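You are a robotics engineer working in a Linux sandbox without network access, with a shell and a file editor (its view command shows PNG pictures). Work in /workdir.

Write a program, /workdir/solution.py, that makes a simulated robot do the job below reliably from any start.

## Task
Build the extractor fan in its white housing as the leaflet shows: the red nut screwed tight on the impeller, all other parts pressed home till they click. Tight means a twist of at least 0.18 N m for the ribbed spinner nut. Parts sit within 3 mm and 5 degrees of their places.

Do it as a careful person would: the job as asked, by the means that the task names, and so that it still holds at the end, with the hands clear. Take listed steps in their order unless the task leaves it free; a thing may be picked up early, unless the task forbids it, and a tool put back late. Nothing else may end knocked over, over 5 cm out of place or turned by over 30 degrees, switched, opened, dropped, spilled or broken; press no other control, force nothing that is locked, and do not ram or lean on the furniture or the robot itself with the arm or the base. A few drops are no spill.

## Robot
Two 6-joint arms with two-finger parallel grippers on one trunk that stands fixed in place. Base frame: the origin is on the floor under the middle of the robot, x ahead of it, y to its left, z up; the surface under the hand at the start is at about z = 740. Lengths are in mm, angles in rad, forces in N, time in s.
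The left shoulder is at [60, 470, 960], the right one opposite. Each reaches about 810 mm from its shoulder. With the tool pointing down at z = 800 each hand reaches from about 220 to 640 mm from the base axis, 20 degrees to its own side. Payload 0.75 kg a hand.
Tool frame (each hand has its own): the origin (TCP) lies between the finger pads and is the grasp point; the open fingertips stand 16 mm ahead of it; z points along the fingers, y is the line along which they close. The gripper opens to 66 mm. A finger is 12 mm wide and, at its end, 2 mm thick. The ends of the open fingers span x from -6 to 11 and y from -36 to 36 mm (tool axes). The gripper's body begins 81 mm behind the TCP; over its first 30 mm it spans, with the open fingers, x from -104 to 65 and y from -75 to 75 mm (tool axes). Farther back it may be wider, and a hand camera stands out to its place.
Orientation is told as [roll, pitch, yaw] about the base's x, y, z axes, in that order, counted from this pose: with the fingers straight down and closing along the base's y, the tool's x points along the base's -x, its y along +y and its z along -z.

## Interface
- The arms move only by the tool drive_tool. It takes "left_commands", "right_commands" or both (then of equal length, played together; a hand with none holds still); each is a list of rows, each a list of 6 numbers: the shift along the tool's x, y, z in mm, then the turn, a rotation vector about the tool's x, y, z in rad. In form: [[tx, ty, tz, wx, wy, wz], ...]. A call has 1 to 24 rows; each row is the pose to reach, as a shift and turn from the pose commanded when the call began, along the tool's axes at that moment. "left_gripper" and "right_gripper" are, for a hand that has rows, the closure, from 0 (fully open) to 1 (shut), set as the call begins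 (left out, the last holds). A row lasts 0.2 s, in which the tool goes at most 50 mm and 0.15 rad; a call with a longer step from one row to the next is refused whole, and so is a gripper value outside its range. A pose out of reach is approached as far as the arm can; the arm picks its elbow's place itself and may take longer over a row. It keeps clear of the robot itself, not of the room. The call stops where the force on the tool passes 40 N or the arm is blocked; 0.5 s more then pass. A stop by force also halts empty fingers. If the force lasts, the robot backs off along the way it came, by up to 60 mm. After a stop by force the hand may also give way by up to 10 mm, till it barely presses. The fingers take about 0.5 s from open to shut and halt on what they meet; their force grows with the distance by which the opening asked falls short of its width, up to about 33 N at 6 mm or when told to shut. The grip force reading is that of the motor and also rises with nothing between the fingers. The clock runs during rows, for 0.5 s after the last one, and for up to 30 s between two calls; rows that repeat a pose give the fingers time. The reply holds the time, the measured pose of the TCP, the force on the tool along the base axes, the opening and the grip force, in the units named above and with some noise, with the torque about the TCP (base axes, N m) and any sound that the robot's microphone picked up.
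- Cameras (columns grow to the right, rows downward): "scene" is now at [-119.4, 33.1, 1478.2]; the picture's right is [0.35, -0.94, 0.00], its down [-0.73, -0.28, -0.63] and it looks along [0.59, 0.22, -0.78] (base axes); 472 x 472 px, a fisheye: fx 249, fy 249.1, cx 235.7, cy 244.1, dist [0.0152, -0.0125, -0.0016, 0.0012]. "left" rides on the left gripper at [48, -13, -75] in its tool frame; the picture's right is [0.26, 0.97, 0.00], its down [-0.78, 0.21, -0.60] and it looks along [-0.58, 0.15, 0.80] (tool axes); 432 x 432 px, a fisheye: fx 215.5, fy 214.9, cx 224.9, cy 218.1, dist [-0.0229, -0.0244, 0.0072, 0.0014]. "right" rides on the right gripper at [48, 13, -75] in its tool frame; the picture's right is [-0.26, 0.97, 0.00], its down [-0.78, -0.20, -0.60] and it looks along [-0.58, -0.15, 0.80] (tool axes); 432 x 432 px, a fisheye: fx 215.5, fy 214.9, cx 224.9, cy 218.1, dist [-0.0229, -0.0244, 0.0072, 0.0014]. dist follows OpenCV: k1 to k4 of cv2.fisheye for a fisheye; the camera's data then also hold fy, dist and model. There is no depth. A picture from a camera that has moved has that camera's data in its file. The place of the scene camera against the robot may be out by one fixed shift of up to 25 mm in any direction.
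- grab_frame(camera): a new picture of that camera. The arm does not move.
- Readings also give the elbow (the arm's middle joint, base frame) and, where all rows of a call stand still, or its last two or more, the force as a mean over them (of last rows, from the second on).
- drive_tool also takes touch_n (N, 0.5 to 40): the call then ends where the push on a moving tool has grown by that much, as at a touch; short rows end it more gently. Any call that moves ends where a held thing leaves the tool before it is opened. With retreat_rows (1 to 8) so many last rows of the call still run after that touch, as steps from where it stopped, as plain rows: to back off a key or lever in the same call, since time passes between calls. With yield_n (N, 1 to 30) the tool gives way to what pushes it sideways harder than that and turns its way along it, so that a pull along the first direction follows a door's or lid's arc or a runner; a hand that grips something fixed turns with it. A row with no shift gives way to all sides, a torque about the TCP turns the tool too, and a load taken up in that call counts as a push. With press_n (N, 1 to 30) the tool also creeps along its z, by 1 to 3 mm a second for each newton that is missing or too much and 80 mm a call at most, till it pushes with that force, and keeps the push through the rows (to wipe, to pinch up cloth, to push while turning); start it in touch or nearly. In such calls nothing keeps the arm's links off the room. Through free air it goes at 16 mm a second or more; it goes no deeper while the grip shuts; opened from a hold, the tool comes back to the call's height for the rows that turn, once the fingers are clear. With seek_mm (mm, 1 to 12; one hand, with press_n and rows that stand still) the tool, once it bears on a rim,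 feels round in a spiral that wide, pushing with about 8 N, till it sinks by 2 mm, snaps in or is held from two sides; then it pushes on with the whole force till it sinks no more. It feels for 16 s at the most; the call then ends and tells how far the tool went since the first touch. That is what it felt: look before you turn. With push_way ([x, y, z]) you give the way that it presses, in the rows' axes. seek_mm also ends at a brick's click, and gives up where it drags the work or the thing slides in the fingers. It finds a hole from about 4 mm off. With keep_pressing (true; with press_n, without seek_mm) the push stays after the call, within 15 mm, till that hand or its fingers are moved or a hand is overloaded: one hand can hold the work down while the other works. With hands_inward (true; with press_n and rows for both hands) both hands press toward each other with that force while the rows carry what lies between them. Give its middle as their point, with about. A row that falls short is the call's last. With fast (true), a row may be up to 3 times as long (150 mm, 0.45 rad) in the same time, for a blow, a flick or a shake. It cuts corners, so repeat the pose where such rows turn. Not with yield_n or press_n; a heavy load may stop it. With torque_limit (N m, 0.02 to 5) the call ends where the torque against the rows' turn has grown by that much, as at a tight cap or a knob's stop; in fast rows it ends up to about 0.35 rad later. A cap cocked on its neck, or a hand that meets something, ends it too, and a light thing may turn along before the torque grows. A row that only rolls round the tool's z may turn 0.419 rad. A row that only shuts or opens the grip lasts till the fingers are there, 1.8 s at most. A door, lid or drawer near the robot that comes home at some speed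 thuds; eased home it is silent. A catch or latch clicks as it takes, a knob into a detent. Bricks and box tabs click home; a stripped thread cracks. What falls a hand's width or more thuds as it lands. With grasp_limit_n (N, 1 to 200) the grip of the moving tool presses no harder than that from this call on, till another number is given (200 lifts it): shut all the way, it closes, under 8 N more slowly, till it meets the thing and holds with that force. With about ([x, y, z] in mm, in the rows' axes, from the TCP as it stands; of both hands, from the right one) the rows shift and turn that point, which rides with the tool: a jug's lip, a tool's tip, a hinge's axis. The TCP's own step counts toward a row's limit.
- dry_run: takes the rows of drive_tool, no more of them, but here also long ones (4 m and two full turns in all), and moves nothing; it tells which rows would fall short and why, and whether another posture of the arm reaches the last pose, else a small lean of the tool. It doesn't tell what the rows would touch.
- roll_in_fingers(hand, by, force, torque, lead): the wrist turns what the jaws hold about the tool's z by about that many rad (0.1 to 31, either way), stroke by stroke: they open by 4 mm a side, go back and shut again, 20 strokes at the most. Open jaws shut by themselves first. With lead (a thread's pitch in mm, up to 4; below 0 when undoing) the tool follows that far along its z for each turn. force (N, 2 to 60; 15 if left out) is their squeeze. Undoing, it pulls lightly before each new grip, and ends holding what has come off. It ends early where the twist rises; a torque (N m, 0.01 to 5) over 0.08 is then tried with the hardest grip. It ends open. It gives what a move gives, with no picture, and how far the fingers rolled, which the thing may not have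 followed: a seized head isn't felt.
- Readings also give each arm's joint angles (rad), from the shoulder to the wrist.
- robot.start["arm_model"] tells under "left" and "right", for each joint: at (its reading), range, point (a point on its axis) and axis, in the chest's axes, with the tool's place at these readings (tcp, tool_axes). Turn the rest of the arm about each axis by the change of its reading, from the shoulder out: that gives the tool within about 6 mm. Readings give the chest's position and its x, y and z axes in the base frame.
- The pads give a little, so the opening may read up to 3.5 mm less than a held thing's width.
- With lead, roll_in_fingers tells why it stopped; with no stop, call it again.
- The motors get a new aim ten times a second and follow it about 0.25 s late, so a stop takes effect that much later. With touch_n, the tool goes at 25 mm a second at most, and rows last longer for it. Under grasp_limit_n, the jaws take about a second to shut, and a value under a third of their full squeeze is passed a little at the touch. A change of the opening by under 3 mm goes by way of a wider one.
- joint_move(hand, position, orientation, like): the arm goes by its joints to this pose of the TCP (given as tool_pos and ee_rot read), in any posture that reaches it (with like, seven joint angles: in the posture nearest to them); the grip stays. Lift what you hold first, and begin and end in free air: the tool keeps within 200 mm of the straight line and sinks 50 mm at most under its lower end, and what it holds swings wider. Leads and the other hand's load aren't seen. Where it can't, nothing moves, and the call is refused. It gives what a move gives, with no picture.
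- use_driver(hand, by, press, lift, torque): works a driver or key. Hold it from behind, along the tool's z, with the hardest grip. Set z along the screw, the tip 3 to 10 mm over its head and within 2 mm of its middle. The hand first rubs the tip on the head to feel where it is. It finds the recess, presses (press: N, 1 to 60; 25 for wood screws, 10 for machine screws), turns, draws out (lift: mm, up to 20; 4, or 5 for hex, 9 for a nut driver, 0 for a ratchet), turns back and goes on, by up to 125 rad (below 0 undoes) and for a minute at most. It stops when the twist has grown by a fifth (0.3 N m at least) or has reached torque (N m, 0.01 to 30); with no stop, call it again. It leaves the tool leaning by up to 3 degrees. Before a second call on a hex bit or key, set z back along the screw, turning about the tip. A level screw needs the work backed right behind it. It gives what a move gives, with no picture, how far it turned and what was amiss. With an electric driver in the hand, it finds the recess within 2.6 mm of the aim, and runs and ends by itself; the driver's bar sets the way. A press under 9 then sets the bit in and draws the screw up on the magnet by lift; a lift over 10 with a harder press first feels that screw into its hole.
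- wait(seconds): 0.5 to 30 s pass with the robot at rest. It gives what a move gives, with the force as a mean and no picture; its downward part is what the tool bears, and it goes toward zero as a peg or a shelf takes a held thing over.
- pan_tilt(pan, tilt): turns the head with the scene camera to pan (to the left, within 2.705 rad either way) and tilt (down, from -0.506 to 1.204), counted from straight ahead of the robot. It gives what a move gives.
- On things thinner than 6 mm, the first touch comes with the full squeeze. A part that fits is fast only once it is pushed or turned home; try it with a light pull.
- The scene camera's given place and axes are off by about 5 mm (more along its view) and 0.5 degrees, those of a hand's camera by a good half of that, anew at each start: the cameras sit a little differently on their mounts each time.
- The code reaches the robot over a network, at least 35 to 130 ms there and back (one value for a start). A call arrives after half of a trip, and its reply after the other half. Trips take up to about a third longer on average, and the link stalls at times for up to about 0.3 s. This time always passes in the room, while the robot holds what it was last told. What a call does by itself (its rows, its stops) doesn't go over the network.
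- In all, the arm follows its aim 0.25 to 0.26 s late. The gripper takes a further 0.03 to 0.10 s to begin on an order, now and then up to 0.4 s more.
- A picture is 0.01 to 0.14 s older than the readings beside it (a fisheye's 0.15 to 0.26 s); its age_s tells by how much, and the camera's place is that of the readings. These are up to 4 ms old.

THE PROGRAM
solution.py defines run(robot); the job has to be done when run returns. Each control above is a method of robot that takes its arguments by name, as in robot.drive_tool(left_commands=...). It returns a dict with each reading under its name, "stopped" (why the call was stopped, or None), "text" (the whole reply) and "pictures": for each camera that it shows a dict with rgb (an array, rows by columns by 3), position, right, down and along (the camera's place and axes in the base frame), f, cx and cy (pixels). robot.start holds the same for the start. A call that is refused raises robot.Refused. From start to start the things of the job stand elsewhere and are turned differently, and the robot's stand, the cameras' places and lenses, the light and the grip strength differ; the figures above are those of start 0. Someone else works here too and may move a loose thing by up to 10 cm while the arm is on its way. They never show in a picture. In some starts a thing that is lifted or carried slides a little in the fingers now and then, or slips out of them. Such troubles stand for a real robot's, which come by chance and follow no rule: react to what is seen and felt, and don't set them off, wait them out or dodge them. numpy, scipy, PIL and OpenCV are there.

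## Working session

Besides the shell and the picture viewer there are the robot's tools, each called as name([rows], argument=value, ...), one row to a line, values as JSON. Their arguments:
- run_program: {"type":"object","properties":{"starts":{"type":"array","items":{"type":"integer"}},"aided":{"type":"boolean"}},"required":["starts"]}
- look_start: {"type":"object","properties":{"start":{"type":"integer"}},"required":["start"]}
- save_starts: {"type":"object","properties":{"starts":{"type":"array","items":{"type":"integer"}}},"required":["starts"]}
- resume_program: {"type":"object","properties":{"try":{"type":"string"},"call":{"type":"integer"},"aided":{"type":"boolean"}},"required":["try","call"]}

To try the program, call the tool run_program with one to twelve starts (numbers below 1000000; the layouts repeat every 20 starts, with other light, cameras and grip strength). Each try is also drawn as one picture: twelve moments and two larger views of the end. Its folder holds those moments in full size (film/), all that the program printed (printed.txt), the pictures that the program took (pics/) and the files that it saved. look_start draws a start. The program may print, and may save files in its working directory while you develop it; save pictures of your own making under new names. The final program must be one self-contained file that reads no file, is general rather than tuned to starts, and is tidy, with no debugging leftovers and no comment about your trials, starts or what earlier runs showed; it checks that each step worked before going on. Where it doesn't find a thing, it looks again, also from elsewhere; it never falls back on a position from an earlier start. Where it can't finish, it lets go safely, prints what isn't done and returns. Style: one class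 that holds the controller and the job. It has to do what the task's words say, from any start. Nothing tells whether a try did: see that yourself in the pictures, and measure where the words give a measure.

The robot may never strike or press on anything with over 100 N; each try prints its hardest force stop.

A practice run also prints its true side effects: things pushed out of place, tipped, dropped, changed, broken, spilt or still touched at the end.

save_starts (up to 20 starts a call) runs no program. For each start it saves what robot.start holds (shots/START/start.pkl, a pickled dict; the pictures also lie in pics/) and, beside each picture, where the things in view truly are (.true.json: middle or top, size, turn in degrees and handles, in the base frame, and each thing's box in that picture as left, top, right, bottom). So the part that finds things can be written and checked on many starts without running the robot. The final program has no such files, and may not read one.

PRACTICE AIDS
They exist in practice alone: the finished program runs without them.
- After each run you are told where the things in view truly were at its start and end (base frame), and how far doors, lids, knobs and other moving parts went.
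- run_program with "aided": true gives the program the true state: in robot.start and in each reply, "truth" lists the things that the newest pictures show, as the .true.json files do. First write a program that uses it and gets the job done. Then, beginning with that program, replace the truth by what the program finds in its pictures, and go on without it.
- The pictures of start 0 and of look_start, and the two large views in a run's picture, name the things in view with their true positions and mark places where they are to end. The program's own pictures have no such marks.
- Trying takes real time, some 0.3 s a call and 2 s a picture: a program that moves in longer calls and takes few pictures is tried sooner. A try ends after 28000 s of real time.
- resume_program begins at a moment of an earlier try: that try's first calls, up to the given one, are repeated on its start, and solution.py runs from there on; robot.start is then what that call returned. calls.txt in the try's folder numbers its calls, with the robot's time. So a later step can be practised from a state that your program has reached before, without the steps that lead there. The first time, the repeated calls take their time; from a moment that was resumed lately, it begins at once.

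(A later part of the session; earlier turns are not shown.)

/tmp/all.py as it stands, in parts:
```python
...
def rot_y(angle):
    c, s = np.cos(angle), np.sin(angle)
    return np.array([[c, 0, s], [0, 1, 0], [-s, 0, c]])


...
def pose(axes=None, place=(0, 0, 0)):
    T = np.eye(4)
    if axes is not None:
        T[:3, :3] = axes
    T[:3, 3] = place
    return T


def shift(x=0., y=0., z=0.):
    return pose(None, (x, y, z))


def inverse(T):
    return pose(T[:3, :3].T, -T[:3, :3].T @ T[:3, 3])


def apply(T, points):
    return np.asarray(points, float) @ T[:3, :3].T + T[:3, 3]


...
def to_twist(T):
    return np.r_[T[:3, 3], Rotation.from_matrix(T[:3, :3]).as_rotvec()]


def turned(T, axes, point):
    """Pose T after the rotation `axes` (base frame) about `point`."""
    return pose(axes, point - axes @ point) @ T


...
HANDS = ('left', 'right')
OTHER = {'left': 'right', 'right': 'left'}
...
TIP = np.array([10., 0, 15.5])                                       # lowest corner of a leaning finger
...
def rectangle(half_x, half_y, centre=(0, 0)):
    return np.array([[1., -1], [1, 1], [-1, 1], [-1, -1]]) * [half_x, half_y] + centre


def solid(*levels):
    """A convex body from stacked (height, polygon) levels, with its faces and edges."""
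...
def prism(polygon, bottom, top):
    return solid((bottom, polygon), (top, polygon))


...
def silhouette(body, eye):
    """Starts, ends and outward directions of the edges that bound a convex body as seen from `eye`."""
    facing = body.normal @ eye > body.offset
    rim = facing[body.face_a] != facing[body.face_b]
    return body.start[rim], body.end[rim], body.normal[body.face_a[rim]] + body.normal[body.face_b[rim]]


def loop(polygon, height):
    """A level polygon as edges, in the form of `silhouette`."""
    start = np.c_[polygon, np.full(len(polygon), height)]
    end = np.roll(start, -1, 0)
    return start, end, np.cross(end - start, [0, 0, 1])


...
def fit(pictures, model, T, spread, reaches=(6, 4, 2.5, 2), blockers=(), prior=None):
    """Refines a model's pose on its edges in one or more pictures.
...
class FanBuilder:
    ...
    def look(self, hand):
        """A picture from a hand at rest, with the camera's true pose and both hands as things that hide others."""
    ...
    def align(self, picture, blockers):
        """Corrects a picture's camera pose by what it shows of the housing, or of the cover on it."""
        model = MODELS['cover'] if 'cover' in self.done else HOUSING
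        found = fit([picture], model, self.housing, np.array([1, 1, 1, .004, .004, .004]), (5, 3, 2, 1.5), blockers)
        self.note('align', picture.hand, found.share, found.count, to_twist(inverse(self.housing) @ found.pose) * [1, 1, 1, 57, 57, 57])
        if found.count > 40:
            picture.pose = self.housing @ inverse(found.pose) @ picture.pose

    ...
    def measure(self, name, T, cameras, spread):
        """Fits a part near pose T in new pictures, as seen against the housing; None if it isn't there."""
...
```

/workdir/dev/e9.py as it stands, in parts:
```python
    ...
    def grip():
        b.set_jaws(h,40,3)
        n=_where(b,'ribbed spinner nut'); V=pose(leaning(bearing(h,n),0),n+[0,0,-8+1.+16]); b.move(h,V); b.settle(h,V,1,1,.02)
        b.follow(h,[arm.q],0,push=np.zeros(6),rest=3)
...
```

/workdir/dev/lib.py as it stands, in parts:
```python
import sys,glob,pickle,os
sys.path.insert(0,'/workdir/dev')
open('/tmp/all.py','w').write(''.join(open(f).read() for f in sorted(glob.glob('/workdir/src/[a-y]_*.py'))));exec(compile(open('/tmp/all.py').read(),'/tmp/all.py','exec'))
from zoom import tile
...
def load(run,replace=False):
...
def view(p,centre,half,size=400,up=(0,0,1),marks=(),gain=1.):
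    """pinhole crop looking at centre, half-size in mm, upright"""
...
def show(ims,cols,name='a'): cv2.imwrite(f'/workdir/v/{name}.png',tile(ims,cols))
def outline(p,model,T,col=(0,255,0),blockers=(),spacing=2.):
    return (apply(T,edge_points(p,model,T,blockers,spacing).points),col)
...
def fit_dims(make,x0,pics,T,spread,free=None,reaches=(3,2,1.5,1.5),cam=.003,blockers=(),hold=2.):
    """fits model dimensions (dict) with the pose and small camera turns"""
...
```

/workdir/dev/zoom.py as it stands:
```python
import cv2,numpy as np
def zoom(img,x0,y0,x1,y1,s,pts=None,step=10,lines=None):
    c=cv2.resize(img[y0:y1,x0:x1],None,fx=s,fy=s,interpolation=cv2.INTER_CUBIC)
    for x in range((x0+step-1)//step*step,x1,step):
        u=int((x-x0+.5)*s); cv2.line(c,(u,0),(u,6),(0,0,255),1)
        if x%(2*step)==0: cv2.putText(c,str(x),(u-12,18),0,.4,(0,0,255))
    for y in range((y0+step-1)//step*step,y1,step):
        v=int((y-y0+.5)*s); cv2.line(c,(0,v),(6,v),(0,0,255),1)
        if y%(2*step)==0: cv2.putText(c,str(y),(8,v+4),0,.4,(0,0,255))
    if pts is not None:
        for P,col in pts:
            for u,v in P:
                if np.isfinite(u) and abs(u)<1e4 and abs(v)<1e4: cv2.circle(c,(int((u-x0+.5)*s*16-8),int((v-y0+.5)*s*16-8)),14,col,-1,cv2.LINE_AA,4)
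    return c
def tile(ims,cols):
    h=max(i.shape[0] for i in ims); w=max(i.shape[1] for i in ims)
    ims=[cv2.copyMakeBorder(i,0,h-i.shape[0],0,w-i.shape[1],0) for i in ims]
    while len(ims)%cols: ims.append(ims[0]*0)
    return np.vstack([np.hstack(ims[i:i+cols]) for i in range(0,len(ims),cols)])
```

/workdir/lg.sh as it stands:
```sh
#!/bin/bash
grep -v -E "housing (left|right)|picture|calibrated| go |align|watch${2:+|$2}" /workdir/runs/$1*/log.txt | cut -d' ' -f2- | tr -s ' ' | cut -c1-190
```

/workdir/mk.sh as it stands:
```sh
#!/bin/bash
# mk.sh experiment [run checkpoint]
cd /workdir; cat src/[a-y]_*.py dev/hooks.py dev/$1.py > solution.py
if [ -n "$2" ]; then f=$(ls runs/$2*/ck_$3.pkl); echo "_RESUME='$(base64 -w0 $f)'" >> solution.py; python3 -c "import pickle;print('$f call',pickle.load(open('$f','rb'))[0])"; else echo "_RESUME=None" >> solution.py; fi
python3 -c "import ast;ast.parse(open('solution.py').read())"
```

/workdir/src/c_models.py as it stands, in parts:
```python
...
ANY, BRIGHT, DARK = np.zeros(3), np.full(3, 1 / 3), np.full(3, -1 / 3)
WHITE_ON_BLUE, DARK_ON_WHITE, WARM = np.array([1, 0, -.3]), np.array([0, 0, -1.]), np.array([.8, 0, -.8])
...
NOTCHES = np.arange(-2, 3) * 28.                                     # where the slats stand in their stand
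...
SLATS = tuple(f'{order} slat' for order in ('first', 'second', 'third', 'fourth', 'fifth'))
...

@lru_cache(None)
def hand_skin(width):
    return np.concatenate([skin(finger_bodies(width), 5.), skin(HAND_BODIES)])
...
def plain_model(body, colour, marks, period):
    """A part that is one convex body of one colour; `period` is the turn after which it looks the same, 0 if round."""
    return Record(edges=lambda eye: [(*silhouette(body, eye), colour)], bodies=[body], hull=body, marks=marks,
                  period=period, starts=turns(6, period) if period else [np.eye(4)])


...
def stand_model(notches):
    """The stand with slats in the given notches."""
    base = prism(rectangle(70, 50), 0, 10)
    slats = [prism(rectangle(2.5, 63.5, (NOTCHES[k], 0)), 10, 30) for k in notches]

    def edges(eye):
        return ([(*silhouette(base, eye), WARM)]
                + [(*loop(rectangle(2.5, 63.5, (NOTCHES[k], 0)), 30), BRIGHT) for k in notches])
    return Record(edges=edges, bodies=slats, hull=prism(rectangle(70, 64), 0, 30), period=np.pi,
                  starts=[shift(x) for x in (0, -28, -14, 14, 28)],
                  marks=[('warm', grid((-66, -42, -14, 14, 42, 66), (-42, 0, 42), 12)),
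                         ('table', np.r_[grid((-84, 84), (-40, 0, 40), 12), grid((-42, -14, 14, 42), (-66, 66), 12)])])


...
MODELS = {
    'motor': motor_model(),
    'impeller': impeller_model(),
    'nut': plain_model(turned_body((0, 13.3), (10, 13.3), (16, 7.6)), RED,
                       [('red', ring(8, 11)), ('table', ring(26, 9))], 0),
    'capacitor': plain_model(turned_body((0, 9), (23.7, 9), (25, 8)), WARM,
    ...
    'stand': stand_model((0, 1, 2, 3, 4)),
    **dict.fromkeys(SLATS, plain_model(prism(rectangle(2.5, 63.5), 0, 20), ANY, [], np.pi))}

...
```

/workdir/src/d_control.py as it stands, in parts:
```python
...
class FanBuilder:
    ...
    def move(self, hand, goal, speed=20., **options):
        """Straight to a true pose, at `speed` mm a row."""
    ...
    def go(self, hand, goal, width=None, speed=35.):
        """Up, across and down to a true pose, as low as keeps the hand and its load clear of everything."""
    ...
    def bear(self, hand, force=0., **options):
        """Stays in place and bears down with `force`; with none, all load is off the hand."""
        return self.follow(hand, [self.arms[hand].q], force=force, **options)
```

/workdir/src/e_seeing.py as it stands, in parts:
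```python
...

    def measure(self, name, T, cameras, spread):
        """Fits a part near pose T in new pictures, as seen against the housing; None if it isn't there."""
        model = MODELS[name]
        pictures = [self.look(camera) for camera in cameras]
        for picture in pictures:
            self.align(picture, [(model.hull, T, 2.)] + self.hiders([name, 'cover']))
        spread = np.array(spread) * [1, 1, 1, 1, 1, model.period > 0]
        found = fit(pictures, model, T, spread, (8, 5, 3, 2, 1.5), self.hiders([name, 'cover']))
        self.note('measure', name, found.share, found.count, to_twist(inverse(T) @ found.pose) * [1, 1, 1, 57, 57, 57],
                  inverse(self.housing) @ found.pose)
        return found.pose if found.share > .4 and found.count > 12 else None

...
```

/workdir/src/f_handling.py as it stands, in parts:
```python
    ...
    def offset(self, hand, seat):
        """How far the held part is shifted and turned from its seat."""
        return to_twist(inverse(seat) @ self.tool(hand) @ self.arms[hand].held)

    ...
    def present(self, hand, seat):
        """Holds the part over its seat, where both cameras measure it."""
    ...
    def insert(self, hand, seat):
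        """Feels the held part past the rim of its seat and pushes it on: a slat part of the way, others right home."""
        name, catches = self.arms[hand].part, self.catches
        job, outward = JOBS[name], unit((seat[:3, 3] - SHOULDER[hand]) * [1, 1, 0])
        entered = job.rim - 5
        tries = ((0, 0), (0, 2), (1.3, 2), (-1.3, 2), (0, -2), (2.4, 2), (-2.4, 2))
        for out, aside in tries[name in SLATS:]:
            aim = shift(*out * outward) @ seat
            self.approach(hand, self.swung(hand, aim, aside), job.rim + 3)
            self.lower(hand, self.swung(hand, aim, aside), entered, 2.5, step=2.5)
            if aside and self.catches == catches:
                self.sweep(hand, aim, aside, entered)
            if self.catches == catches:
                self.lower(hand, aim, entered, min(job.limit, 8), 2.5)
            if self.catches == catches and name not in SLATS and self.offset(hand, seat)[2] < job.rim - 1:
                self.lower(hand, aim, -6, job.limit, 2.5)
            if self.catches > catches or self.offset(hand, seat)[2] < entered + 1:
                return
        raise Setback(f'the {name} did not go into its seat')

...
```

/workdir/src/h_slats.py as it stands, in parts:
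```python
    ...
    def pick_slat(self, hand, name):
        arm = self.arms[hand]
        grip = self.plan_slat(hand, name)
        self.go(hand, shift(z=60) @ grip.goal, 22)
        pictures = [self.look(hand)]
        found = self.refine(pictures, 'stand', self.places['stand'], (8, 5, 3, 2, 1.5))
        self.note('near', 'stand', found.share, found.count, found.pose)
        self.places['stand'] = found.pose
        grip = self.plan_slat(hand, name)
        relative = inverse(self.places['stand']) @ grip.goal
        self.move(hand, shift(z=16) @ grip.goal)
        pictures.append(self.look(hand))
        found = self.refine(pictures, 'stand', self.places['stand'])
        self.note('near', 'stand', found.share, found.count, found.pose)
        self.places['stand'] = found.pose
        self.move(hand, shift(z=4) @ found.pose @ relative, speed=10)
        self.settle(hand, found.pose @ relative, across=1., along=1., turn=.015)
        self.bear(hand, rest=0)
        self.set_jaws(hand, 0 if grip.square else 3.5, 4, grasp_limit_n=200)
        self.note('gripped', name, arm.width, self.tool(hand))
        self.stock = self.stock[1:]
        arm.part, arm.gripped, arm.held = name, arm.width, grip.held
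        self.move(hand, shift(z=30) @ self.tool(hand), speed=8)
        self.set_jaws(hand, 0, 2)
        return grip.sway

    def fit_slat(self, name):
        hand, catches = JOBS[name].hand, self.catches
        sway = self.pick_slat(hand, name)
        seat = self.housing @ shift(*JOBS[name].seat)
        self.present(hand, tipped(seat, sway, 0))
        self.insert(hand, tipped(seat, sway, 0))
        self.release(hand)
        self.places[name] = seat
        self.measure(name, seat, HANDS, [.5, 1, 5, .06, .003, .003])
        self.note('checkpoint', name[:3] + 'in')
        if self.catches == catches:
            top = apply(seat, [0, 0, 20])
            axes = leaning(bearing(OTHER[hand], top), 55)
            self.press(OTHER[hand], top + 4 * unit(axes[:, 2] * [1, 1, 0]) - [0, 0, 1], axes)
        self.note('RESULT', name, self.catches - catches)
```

```bash
cd /workdir && ./lg.sh 034 'near|checkpoint' | cut -c1-130
```

```text
c340 settled left 1 [-0.52 -0.35 -0.54 -0.33 0.13 -0.05]
c342 gripped first slat 3.60 T[493.8 383.2 779.6 88.4 95. -48.5]
c349 settled left 0 [-0.23 -1.3 -2.38 -0.16 0.08 -0.18]
 truth slat 530 329 760 y-86 t0; slat 558 331 760 y-86 t0; slat 586 333 760 y-86 t0; slat 614 335 760 y-86 t0; slat 616 1 869 y-90
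 truth switch 508 0 818 y-90 t0
c354 measure first slat 0.78 90 [ 0.02 -1.67 -1.28 -0.14 -0.01 0.01] T[37.7 -0.3 53.2 0.1 -6.1 0.1]
c358 settled left 3 [-0.2 -0. 0.18 0.08 -0.06 -0.11]
c359 lower 0.00 [ 2.91 -0.63 13.38 -0.31 -0.19 0.26] 3.60
c360 lower 0 [ 0.49 -1.81 10.67 -0.26 0.19 0.08] 3.60
c361 lower 0 [ 0.61 -1.55 9.53 -0.3 0.29 0.24] 3.60
c362 lower 0 [ 0.27 -1.48 8.85 -0.38 0.32 0.08] 3.60
c363 lower 2.50 [ 0.39 -1.39 6.53 -0.37 0.41 0.17] 3.60
c363 sweep 0 [1.01 0.13 6.54]
 truth slat 618 0 847 y-90 t0
c370 measure first slat 0.51 94 [ 0.87 -1.11 -1.13 -1.44 0.01 0.02] T[38.9 -1.1 27.9 -1.4 0. 0. ]
c376 settled right 1 [ 0.35 -0.42 -1.27 0.06 0.08 0.43]
c377 lower 0.00 [-0.12 0.47 5.38 0.26 -0.33 -0.1 ] 0.00
 c378 !! heard: snap
c378 lower 2.50 [ 0.16 -1.8 0.04 -0.37 0.19 -0.01] 0.00
c380 RESULT first slat 1
 truth slat 618 0 846 y-90 t0
c389 settled left 1 [-0.91 -0.19 0.9 0.01 -0.21 -0.05]
c391 gripped second slat 3.60 T[522.4 367. 778. 88.5 95. -49.1]
c399 settled left 1 [-0.51 0.34 -2.55 0.02 0.02 0.17]
 truth slat 557 331 760 y-86 t0; slat 585 333 760 y-86 t0; slat 598 0 871 y-90 t0; slat 613 335 760 y-86 t0; slat stand 557 331 74
c404 measure second slat 0.75 87 [-0.2 -0.72 0.4 -0.1 -0. 0.07] T[18.6 -1. 55.8 -0.1 -0.1 -0.3]
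c408 settled left 2 [ 0.51 -0.48 0.59 0.05 -0.24 0.07]
c409 lower 0.00 [-1.53 -1.51 12.5 -0.03 0.05 -0.28] 3.60
c410 lower 0 [-1.46 -1.4 9.74 0.06 0.23 -0.12] 3.60
c411 lower 0 [-0.88 -1.52 6.45 0.06 0.2 -0.06] 3.60
c411 sweep 0 [ 0.45 -0.03 6.45]
 truth slat 599 0 847 y-90 t0
c418 measure second slat 0.67 130 [ 0.29 0.17 2.73 -0.11 -0.04 0.02] T[19.3 0.2 31.7 -0.1 -0. 0. ]
c424 settled right 1 [ 0.2 0.13 0.52 0.01 -0.25 -0.31]
c425 lower 0.00 [ 0.67 -1.09 1.47 -0.14 0.22 -0.16] 0.00
c426 lower 0 [ 0.65 -0.48 1.07 0.06 0.01 -0.1 ] 0.00
 c427 !! heard: snap
c427 lower 2.50 [ 0.88 -1.02 -0.32 0.25 -0.06 -0.34] 0.00
c429 RESULT second slat 1
 truth slat 599 0 846 y-90 t0
c440 settled left 3 [-0.71 -0.9 -0.19 0.01 0.64 0.01]
c442 gripped third slat 3.60 T[553.5 327.1 779.3 88.4 94.2 -48.1]
c450 settled left 1 [-0.27 -1.7 1. -0.04 0.19 0.27]
 truth slat 580 14 872 y-91 t0
 truth slat 581 14 872 y-91 t0
c455 measure third slat 0.68 105 [ 0.32 1.61 0.65 0.12 -0.02 -0.38] T[ 0.8 3.1 56.8 0.1 -0.4 -0.6]
c459 settled left 2 [ 0.13 0.32 0.86 -0.22 -0.51 -0.08]
c460 lower 0.00 [ 0.39 0.63 14.96 -0.08 -0.27 0.09] 3.60
c461 lower 2.50 [-0.75 0.39 11.72 0.23 0.15 -0.1 ] 3.60
c462 lower 0.00 [ 0.47 0.33 11.9 0.14 -0.01 0.21] 3.60
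c463 lower 2.50 [ 0.67 -0.18 11.03 0.01 0.06 -0.07] 3.60
c464 lower 2.50 [-2.63 -0.31 6.17 0.06 0.24 -0.55] 3.60
c464 sweep 0 [-1.28 1.15 6.17]
 truth slat 574 4 801 y-95 t44
c471 measure third slat 0.23 48 [-0.29 0.26 0.6 -3.18 -0.01 0.03] T[-0.3 0.3 29.6 -3.2 -0. 0. ]
c477 settled right 1 [ 0. -0.62 -0.91 -0.2 0.11 0.16]
c478 lower 0.00 [-0.03 -1.14 2.4 -0.13 -0. -0.07] 0.00
c479 lower 0 [-0.47 -0.58 -1.71 -0.25 0.04 -0.18] 0.00
c480 lower 0 [ 0.36 -0.53 -4.83 0.01 0.11 -0.19] 0.00
c481 lower 0 [-0.26 0.46 -6.72 -0. -0.26 0.23] 0.00
c483 RESULT third slat 0
c492 settled left 1 [-0.72 0.43 -0.23 0.19 0.12 -0.02]
c494 gripped fourth slat 3.60 T[581.6 327.6 781.5 96.2 102.6 -40.8]
c501 settled left 0 [-0.24 0.71 -1.48 -0.15 0.18 -0.09]
 truth slat 562 9 876 y-90 t1
c506 measure fourth slat 0.47 66 [-0.01 1.29 -1.56 -0.86 -0.01 -0.27] T[-17.6 -0.3 60.2 -1. -0.6 -0.2]
c515 settled left 7 [ 0.6 -0.19 1.21 -0.3 -0.37 0.12]
c516 lower 0.00 [ 0.06 1.33 12.69 -0.11 0.01 0.15] 3.60
c517 lower 0 [-1.24 0.24 11.94 -0.23 -0.12 -0.12] 3.60
c518 lower 0 [-1.26 -0.53 11.72 -0.22 -0.12 -0.12] 3.60
c519 lower 2.50 [-1.23 -0.52 11.34 -0.23 -0.05 -0.33] 3.60
c519 sweep 0 [ 0.15 0.93 11.34]
c520 sweep -3 [ 0.73 0.72 10.98]
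c521 sweep -6 [-2.79 0.25 1.73]
 truth slat 555 16 792 y-109 t87; slat 575 4 801 y-96 t43
c528 measure fourth slat 0.27 53 [-0.7 0.16 3.89 -0.3 -0.01 0.03] T[-19.7 0.2 32.9 -0.3 -0. 0. ]
c534 settled right 1 [-0.72 0.23 0.05 -0.07 0.39 0.31]
c535 lower 0.00 [ 0.5 -0.3 1.29 -0.27 0.24 0.24] 0.00
c536 lower 0 [ 0.54 -0.27 -1.3 0.17 0. -0.31] 0.00
c537 lower 0 [ 0.36 -0.23 -4.31 0.09 0.02 -0.21] 0.00
c538 lower 0 [-1.03 -0.04 -8.82 0.08 0.3 0.1 ] 0.00
c540 RESULT fourth slat 0
c550 settled left 2 [-0.76 0.32 -0.43 0.03 0.09 -0.18]
c552 gripped fifth slat 3.60 T[609.4 330.9 781.9 95.6 103.2 -40.7]
c559 settled left 0 [-0.83 -0.48 1.56 -0.12 -0.15 -0.31]
 truth slat 543 8 869 y-90 t0; slat stand 556 331 748 y-86 t0
 truth slat 543 8 870 y-90 t0
c564 measure fifth slat 0.62 85 [ 0.19 -1.5 -0.37 -0.87 -0.03 -0.36] T[-36.6 -1.2 54.6 -0.8 -0. -0.1]
c568 settled left 2 [ 0.4 0.2 -0.73 -0. -0. 0.17]
c569 lower 0.00 [-0.41 0.5 12.74 0.1 0.18 0.02] 3.60
c570 lower 0 [ 0.51 -0.13 10.27 -0.23 -0.01 0.44] 3.60
c571 lower 0 [-0.42 -0.65 10.01 -0.14 0.07 -0.17] 3.60
c572 lower 2.50 [-1.32 -0.67 7.68 -0.28 -0.03 -0.35] 3.60
c572 sweep 0 [0.09 0.75 7.68]
 truth slat 541 17 839 y-92 t23
c579 measure fifth slat 0.37 69 [-0.21 0.11 0.17 -0.25 0. -0.06] T[-38.2 0.1 29.2 -0.2 0. -0.1]
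c585 settled right 1 [-0.21 -0.47 -0.03 0.24 0.14 0.05]
c586 lower 0.00 [ 1.75 -1.54 2.21 -0.15 0.08 -0.41] 0.00
c587 lower 0 [ 0.17 -1.22 -0.29 0.17 -0.15 -0.16] 0.00
c588 lower 0 [ 0.67 -1.69 -3.38 -0.33 -0.05 -0.52] 0.00
c589 lower 0 [-0.67 3.64 -3.06 0.89 -0.21 1.07] 0.00
c590 lower 2.50 [ -2.02 -2.74 -13.06 -0.68 0.92 -0.26] 0.00
c592 RESULT fifth slat 0
```

```bash
cd /workdir && grep -E "near|picture" runs/034_start0/log.txt | cut -d' ' -f2- | tr -s ' ' | grep -B1 near | tr '\n' ';' | cut -c1-1500; cat > dev/t13.py <<'E'
from lib import *
P,d=load('034_start0'); b=d['b']
ims=[]
for i,st in ((12,(2,3,4)),(13,(2,3,4)),(18,(3,4)),(19,(3,4)),(24,(4,)),(25,(4,))):
    S=P[i+1].places['stand']
    ims.append(view(P[i],apply(S,(0,0,15)),100,500,marks=[outline(P[i],stand_model(st),S,spacing=4)]))
show(ims,3)
E
cd dev; python3 t13.py
```

```text
c335 picture 0 left;c335 near stand 0.74 303 T[553.2 331.3 741.6 0. -0. 4.2];c338 picture 1 left;c338 near stand 0.62 417 T[553. 331.2 741.9 0. -0. 4.1];--;c384 picture 6 left;c384 near stand 0.72 292 T[552.5 330.7 741.9 0. -0. 4. ];c387 picture 7 left;c387 near stand 0.62 436 T[552.4 330.6 742.2 0. -0. 4. ];--;c433 picture 12 left;c433 near stand 0.73 229 T[553.4 318.3 742.2 0. -0. 4.2];c436 picture 13 left;c436 near stand 0.59 403 T[553.4 318.2 742.2 0. -0. 4.1];--;c487 picture 18 left;c487 near stand 0.79 234 T[553.5 322. 742.6 0. -0. 4.2];c490 picture 19 left;c490 near stand 0.67 399 T[553.5 321.9 742.7 0. -0. 4.1];--;c544 picture 24 left;c544 near stand 0.75 145 T[553.3 321.7 742.4 0. -0. 4.2];c547 picture 25 left;c547 near stand 0.46 204 T[553.3 322.9 743.4 0. -0. 4.1];
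```

View /workdir/v/a.png

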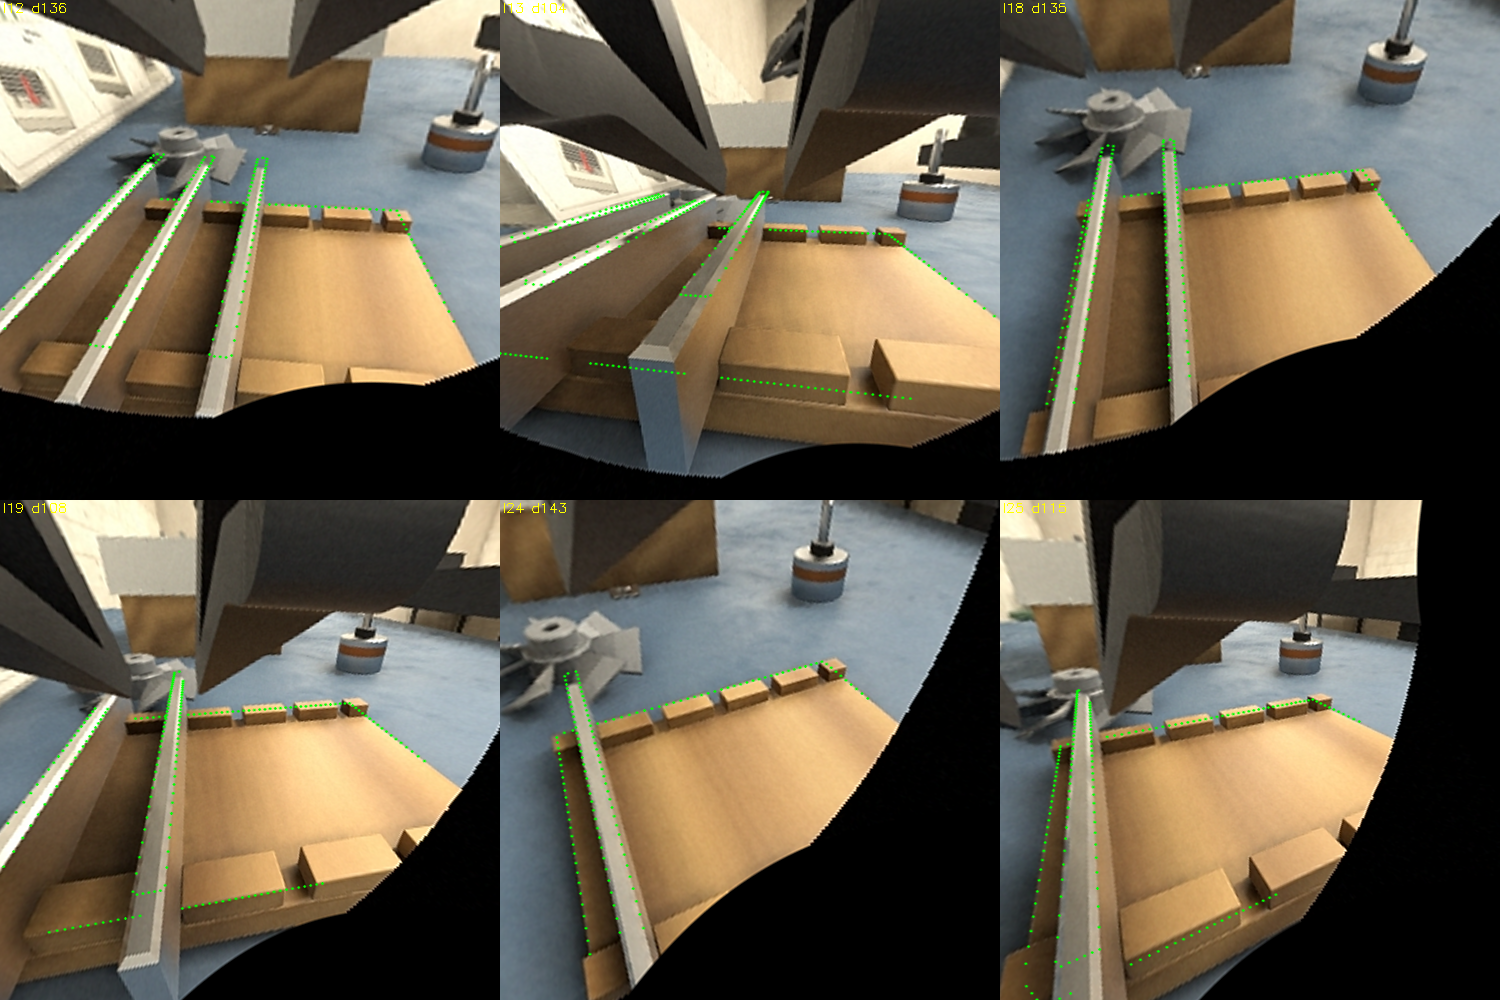

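```bash
cd /workdir && cat > dev/t13.py <<'E'
from lib import *
P,d=load('034_start0'); b=d['b']
print([t for k,kw,r in d['replies'][:3] for t in r.get('truth') or [] if 'stand' in t['name']][:1])
def make(x,notches=(2,3,4)):
    base=prism(rectangle(x['hx'],x['hy']),0,x['hb'])
    cuts=np.r_[-x['hx'],np.c_[NOTCHES-x['g'],NOTCHES+x['g']].ravel(),x['hx']].reshape(-1,2)
    blocks=[prism(rectangle((b-a)/2,(x['y1']-x['y0'])/2,((a+b)/2,s*(x['y1']+x['y0'])/2)),x['hb'],x['h']) for a,b in cuts for s in (1,-1)]
    slats=[prism(rectangle(2.5,63.5,(NOTCHES[k],0)),10,30) for k in notches]
    def edges(eye):
        return [(*silhouette(base,eye),WARM)]+[(*silhouette(k,eye),ANY) for k in blocks]+[(*silhouette(k,eye),ANY) for k in slats]
    return Record(edges=edges,bodies=slats+blocks)
S=P[8].places['stand']
x0=dict(hx=70,hy=50,hb=10,g=3.5,y0=40,y1=50,h=16)
x,T,pics=fit_dims(make,x0,[P[12],P[13]],S,np.array([2,2,1,1e-6,1e-6,.02]),reaches=(6,4,3,2,1.5,1.5))
x,T2,pics2=fit_dims(lambda x:make(x,(4,)),x,[P[24],P[25]],T,np.array([2,2,1,1e-6,1e-6,.02]),reaches=(4,3,2,1.5,1.5))
ims=[view(p,apply(T,(0,0,15)),100,500,marks=[outline(p,make(x),T,spacing=4)]) for p in pics]+[view(p,apply(T2,(0,0,15)),100,500,marks=[outline(p,make(x,(4,)),T2,spacing=4)]) for p in pics2[1:]]
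show(ims,3)
E
cd dev; python3 t13.py
```

```text
[{'name': 'slat stand', 'centre': [558.0, 331.0, 748.0], 'size': [100.0, 140.0, 17.0], 'yaw': -85.0, 'tilt': 0, 'foot_top_z': [740.0, 757.0]}]
hx=69.49(0.14) hy=48.76(0.15) hb=10.87(0.12) g=3.32(0.04) y0=40.06(0.10) y1=49.53(0.11) h=17.71(0.10) | at [552.6  331.99 742.44] yaw 4.5 rms 0.24
hx=69.64(0.10) hy=49.18(0.23) hb=10.95(0.28) g=3.36(0.06) y0=40.04(0.12) y1=50.05(0.13) h=17.71(0.28) | at [552.83 331.57 742.96] yaw 4.3 rms 0.25
```

View /workdir/v/a.png

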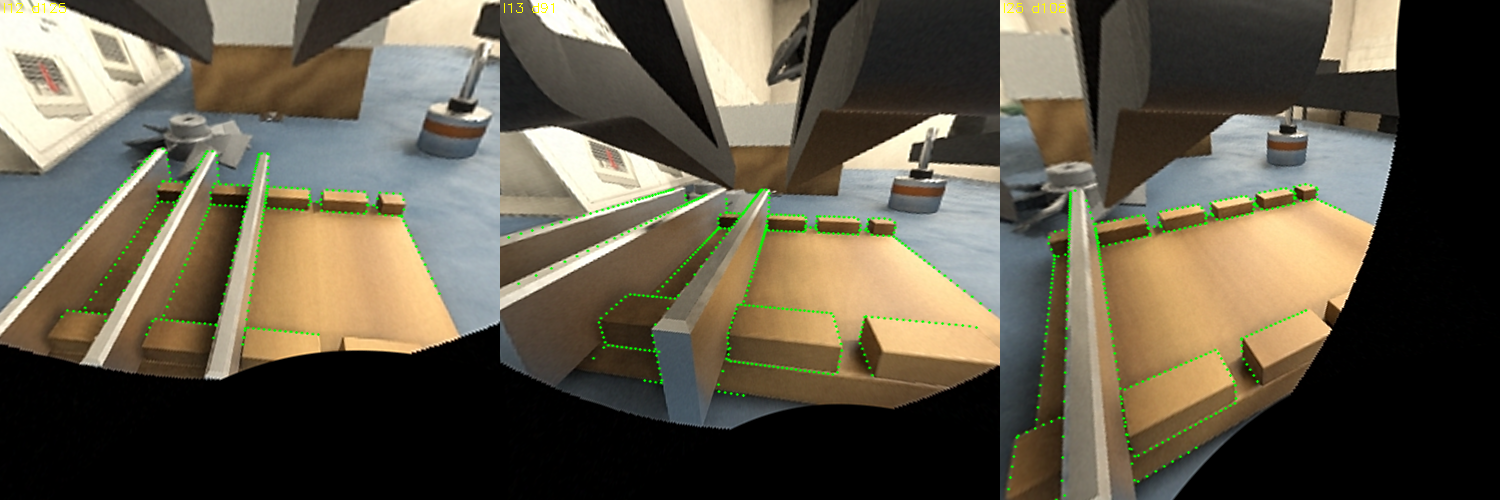

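```bash
cd /workdir && cat > dev/ed.py <<'E'
def sub(p,old,new):
    s=open(p).read(); assert old in s,(p,old); open(p,'w').write(s.replace(old,new,1))
def cut(p,a,b,new):
    s=open(p).read(); i=s.index(a); j=s.index(b,i) if b else len(s); open(p,'w').write(s[:i]+new+s[j:])
A,B,C,D,E,F,G,H,I=['/workdir/src/'+n+'.py' for n in 'a_geometry b_vision c_models d_control e_seeing f_handling g_job h_slats i_build'.split()]
E
python3 - <<'E'
import sys; sys.path.insert(0,'/workdir/dev')
from ed import *
cut(C,"@lru_cache(None)\ndef stand_model","    return Record(edges=edges, bodies=slats",'''def slat_model():
    body = solid(*[(height, rectangle(2.5 - bevel, 63.5 - bevel)) for height, bevel in ((0, 1), (1, 0), (19, 0), (20, 1))])

    def edges(eye):
        outline = silhouette(body, eye)
        ends = [column[abs(outline[0] - outline[1])[:, 1] < 2] for column in outline]
        return [(*outline, ANY), (*ends, ANY), (*ends, ANY)]
    return Record(edges=edges, bodies=[body], hull=prism(rectangle(2.5, 63.5), 0, 20), period=np.pi)


@lru_cache(None)
def stand_model(notches):
    """The stand with slats in the given notches."""
    base = prism(rectangle(70, 50), 0, 10)
    cuts = np.r_[-70, (NOTCHES[:, None] + [-3.3, 3.3]).ravel(), 70].reshape(-1, 2)
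    blocks = [prism(rectangle((end - start) / 2, 5, ((start + end) / 2, y)), 10, 17)
              for start, end in cuts for y in (-45, 45)]
    slats = [prism(rectangle(2.5, 63.5, (NOTCHES[k], 0)), 10, 29.5) for k in notches]

    def edges(eye):
        return ([(*silhouette(base, eye), WARM)] + [(*silhouette(block, eye), ANY) for block in blocks]
                + [(*loop(rectangle(2.4, 63.4, (NOTCHES[k], 0)), 29.5), BRIGHT) for k in notches])
''')
sub(C,"bodies=slats, hull","bodies=slats + blocks, hull")
sub(C,"plain_model(prism(rectangle(2.5, 63.5), 0, 20), ANY, [], np.pi))","slat_model())")
cut(E,"    def measure(self",None,'''    def measure(self, name, T, cameras, spread, others=()):
        """Fits a part near pose T, or one of the `others`, in new pictures, as seen against the housing; or None."""
        model = MODELS[name]
        pictures = [self.look(camera) for camera in cameras]
        hiders = self.hiders([name, 'cover'])
        for picture in pictures:
            self.align(picture, [(model.hull, T, 2.)] + hiders)
        if 'cover' in self.done:
            hiders += [(tooth, self.housing, 0.) for tooth in MODELS['cover'].teeth]
        spread = np.array(spread) * [1, 1, 1, 1, 1, model.period > 0]
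        fits = [fit(pictures, model, guess, spread, (8, 5, 3, 2, 1.5), hiders) for guess in (T, *others)]
        found = max(fits, key=lambda option: option.count * option.share * (1.15 if option is fits[0] else 1))
        self.note('measure', name, found.share, found.count, to_twist(inverse(T) @ found.pose) * [1, 1, 1, 57, 57, 57],
                  inverse(self.housing) @ found.pose, [int(f.count * f.share) for f in fits])
        return found.pose if found.share > .4 and found.count > 12 else None

    def measure_held(self, hand, cameras=HANDS):
        """Finds how a part sits in the fingers, in which it may have slid or turned."""
        arm = self.arms[hand]
        self.bear(hand)
        tool = self.tool(hand)
        slat = arm.part in SLATS
        slides = [tool @ pose(rot_y(angle), TIP - rot_y(angle) @ TIP) @ arm.held for angle in (-.12, .12)]
        slides += [tool @ arm.held @ shift(y=y) for y in (-12, -6, 6, 12) if slat] + [shift(z=-6) @ tool @ arm.held]
        spread = [1, 4, 3, .06, .003, .006] if slat else [4, 4, 4, .06, .06, .06]
        found = self.measure(arm.part, tool @ arm.held, cameras, spread, slides)
        if found is not None:
            arm.held = inverse(self.tool(hand)) @ found
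        return found is not None
''')
sub(F,'''            if self.catches > catches or self.offset(hand, seat)[2] < entered + 1:
                return
''','''            if self.catches > catches:
                return
            if self.offset(hand, seat)[2] < entered + 1 and (name not in SLATS or self.slat_entered(hand, seat)):
                return
''')
sub(H,'''    def fit_slat(''','''    def slat_entered(self, hand, seat):
        """Whether both ends of the held slat are down in their slots; if not, it is lifted and measured anew."""
        arm = self.arms[hand]
        found = self.measure(arm.part, self.tool(hand) @ arm.held, [OTHER[hand]], [.2, 1, 3, .06, .003, .002])
        if found is not None and apply(inverse(seat) @ found, [[0, -60, 0], [0, 60, 0]])[:, 2].max() < 10:
            return True
        self.move(hand, shift(z=22) @ self.tool(hand), speed=5)
        self.present(hand, seat)
        return False

    def fit_slat(''')
sub(H,"self.go(hand, shift(z=60) @ grip.goal, 22)","self.go(hand, shift(z=90) @ grip.goal, 22)")
E
grep -n "def present" -A12 src/f_handling.py; ls runs/034_start0/*.pkl; ./mk.sh e13 034_start0 second
```

```text
180:    def present(self, hand, seat):
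181-        """Holds the part over its seat, where both cameras measure it."""
182-        arm = self.arms[hand]
183-        height = JOBS[arm.part].hover
184-        hover = shift(z=height) @ seat @ inverse(arm.held)
185-        self.watch(OTHER[hand], apply(seat, [0, 0, height]), [shift(z=z) @ hover for z in (-height, 0, 20, 40)])
186-        self.go(hand, hover, speed=25)
187-        self.settle(hand, hover, across=2, along=3, turn=.03, tries=3)
188-        if not self.measure_held(hand):
189-            raise Setback(f'the {arm.part} was not seen in the fingers')
190-
191-    def insert(self, hand, seat):
192-        """Feels the held part past the rim of its seat and pushes it on: a slat part of the way, others right home."""
runs/034_start0/ck_fifin.pkl
runs/034_start0/ck_fifth.pkl
runs/034_start0/ck_firin.pkl
runs/034_start0/ck_first.pkl
runs/034_start0/ck_fouin.pkl
runs/034_start0/ck_fourth.pkl
runs/034_start0/ck_secin.pkl
runs/034_start0/ck_second.pkl
runs/034_start0/ck_thiin.pkl
runs/034_start0/ck_third.pkl
runs/034_start0/dump.pkl
runs/034_start0/ck_second.pkl call 430
```

```bash
cd /workdir && ./mk.sh e13
```

```text
(no output)
```

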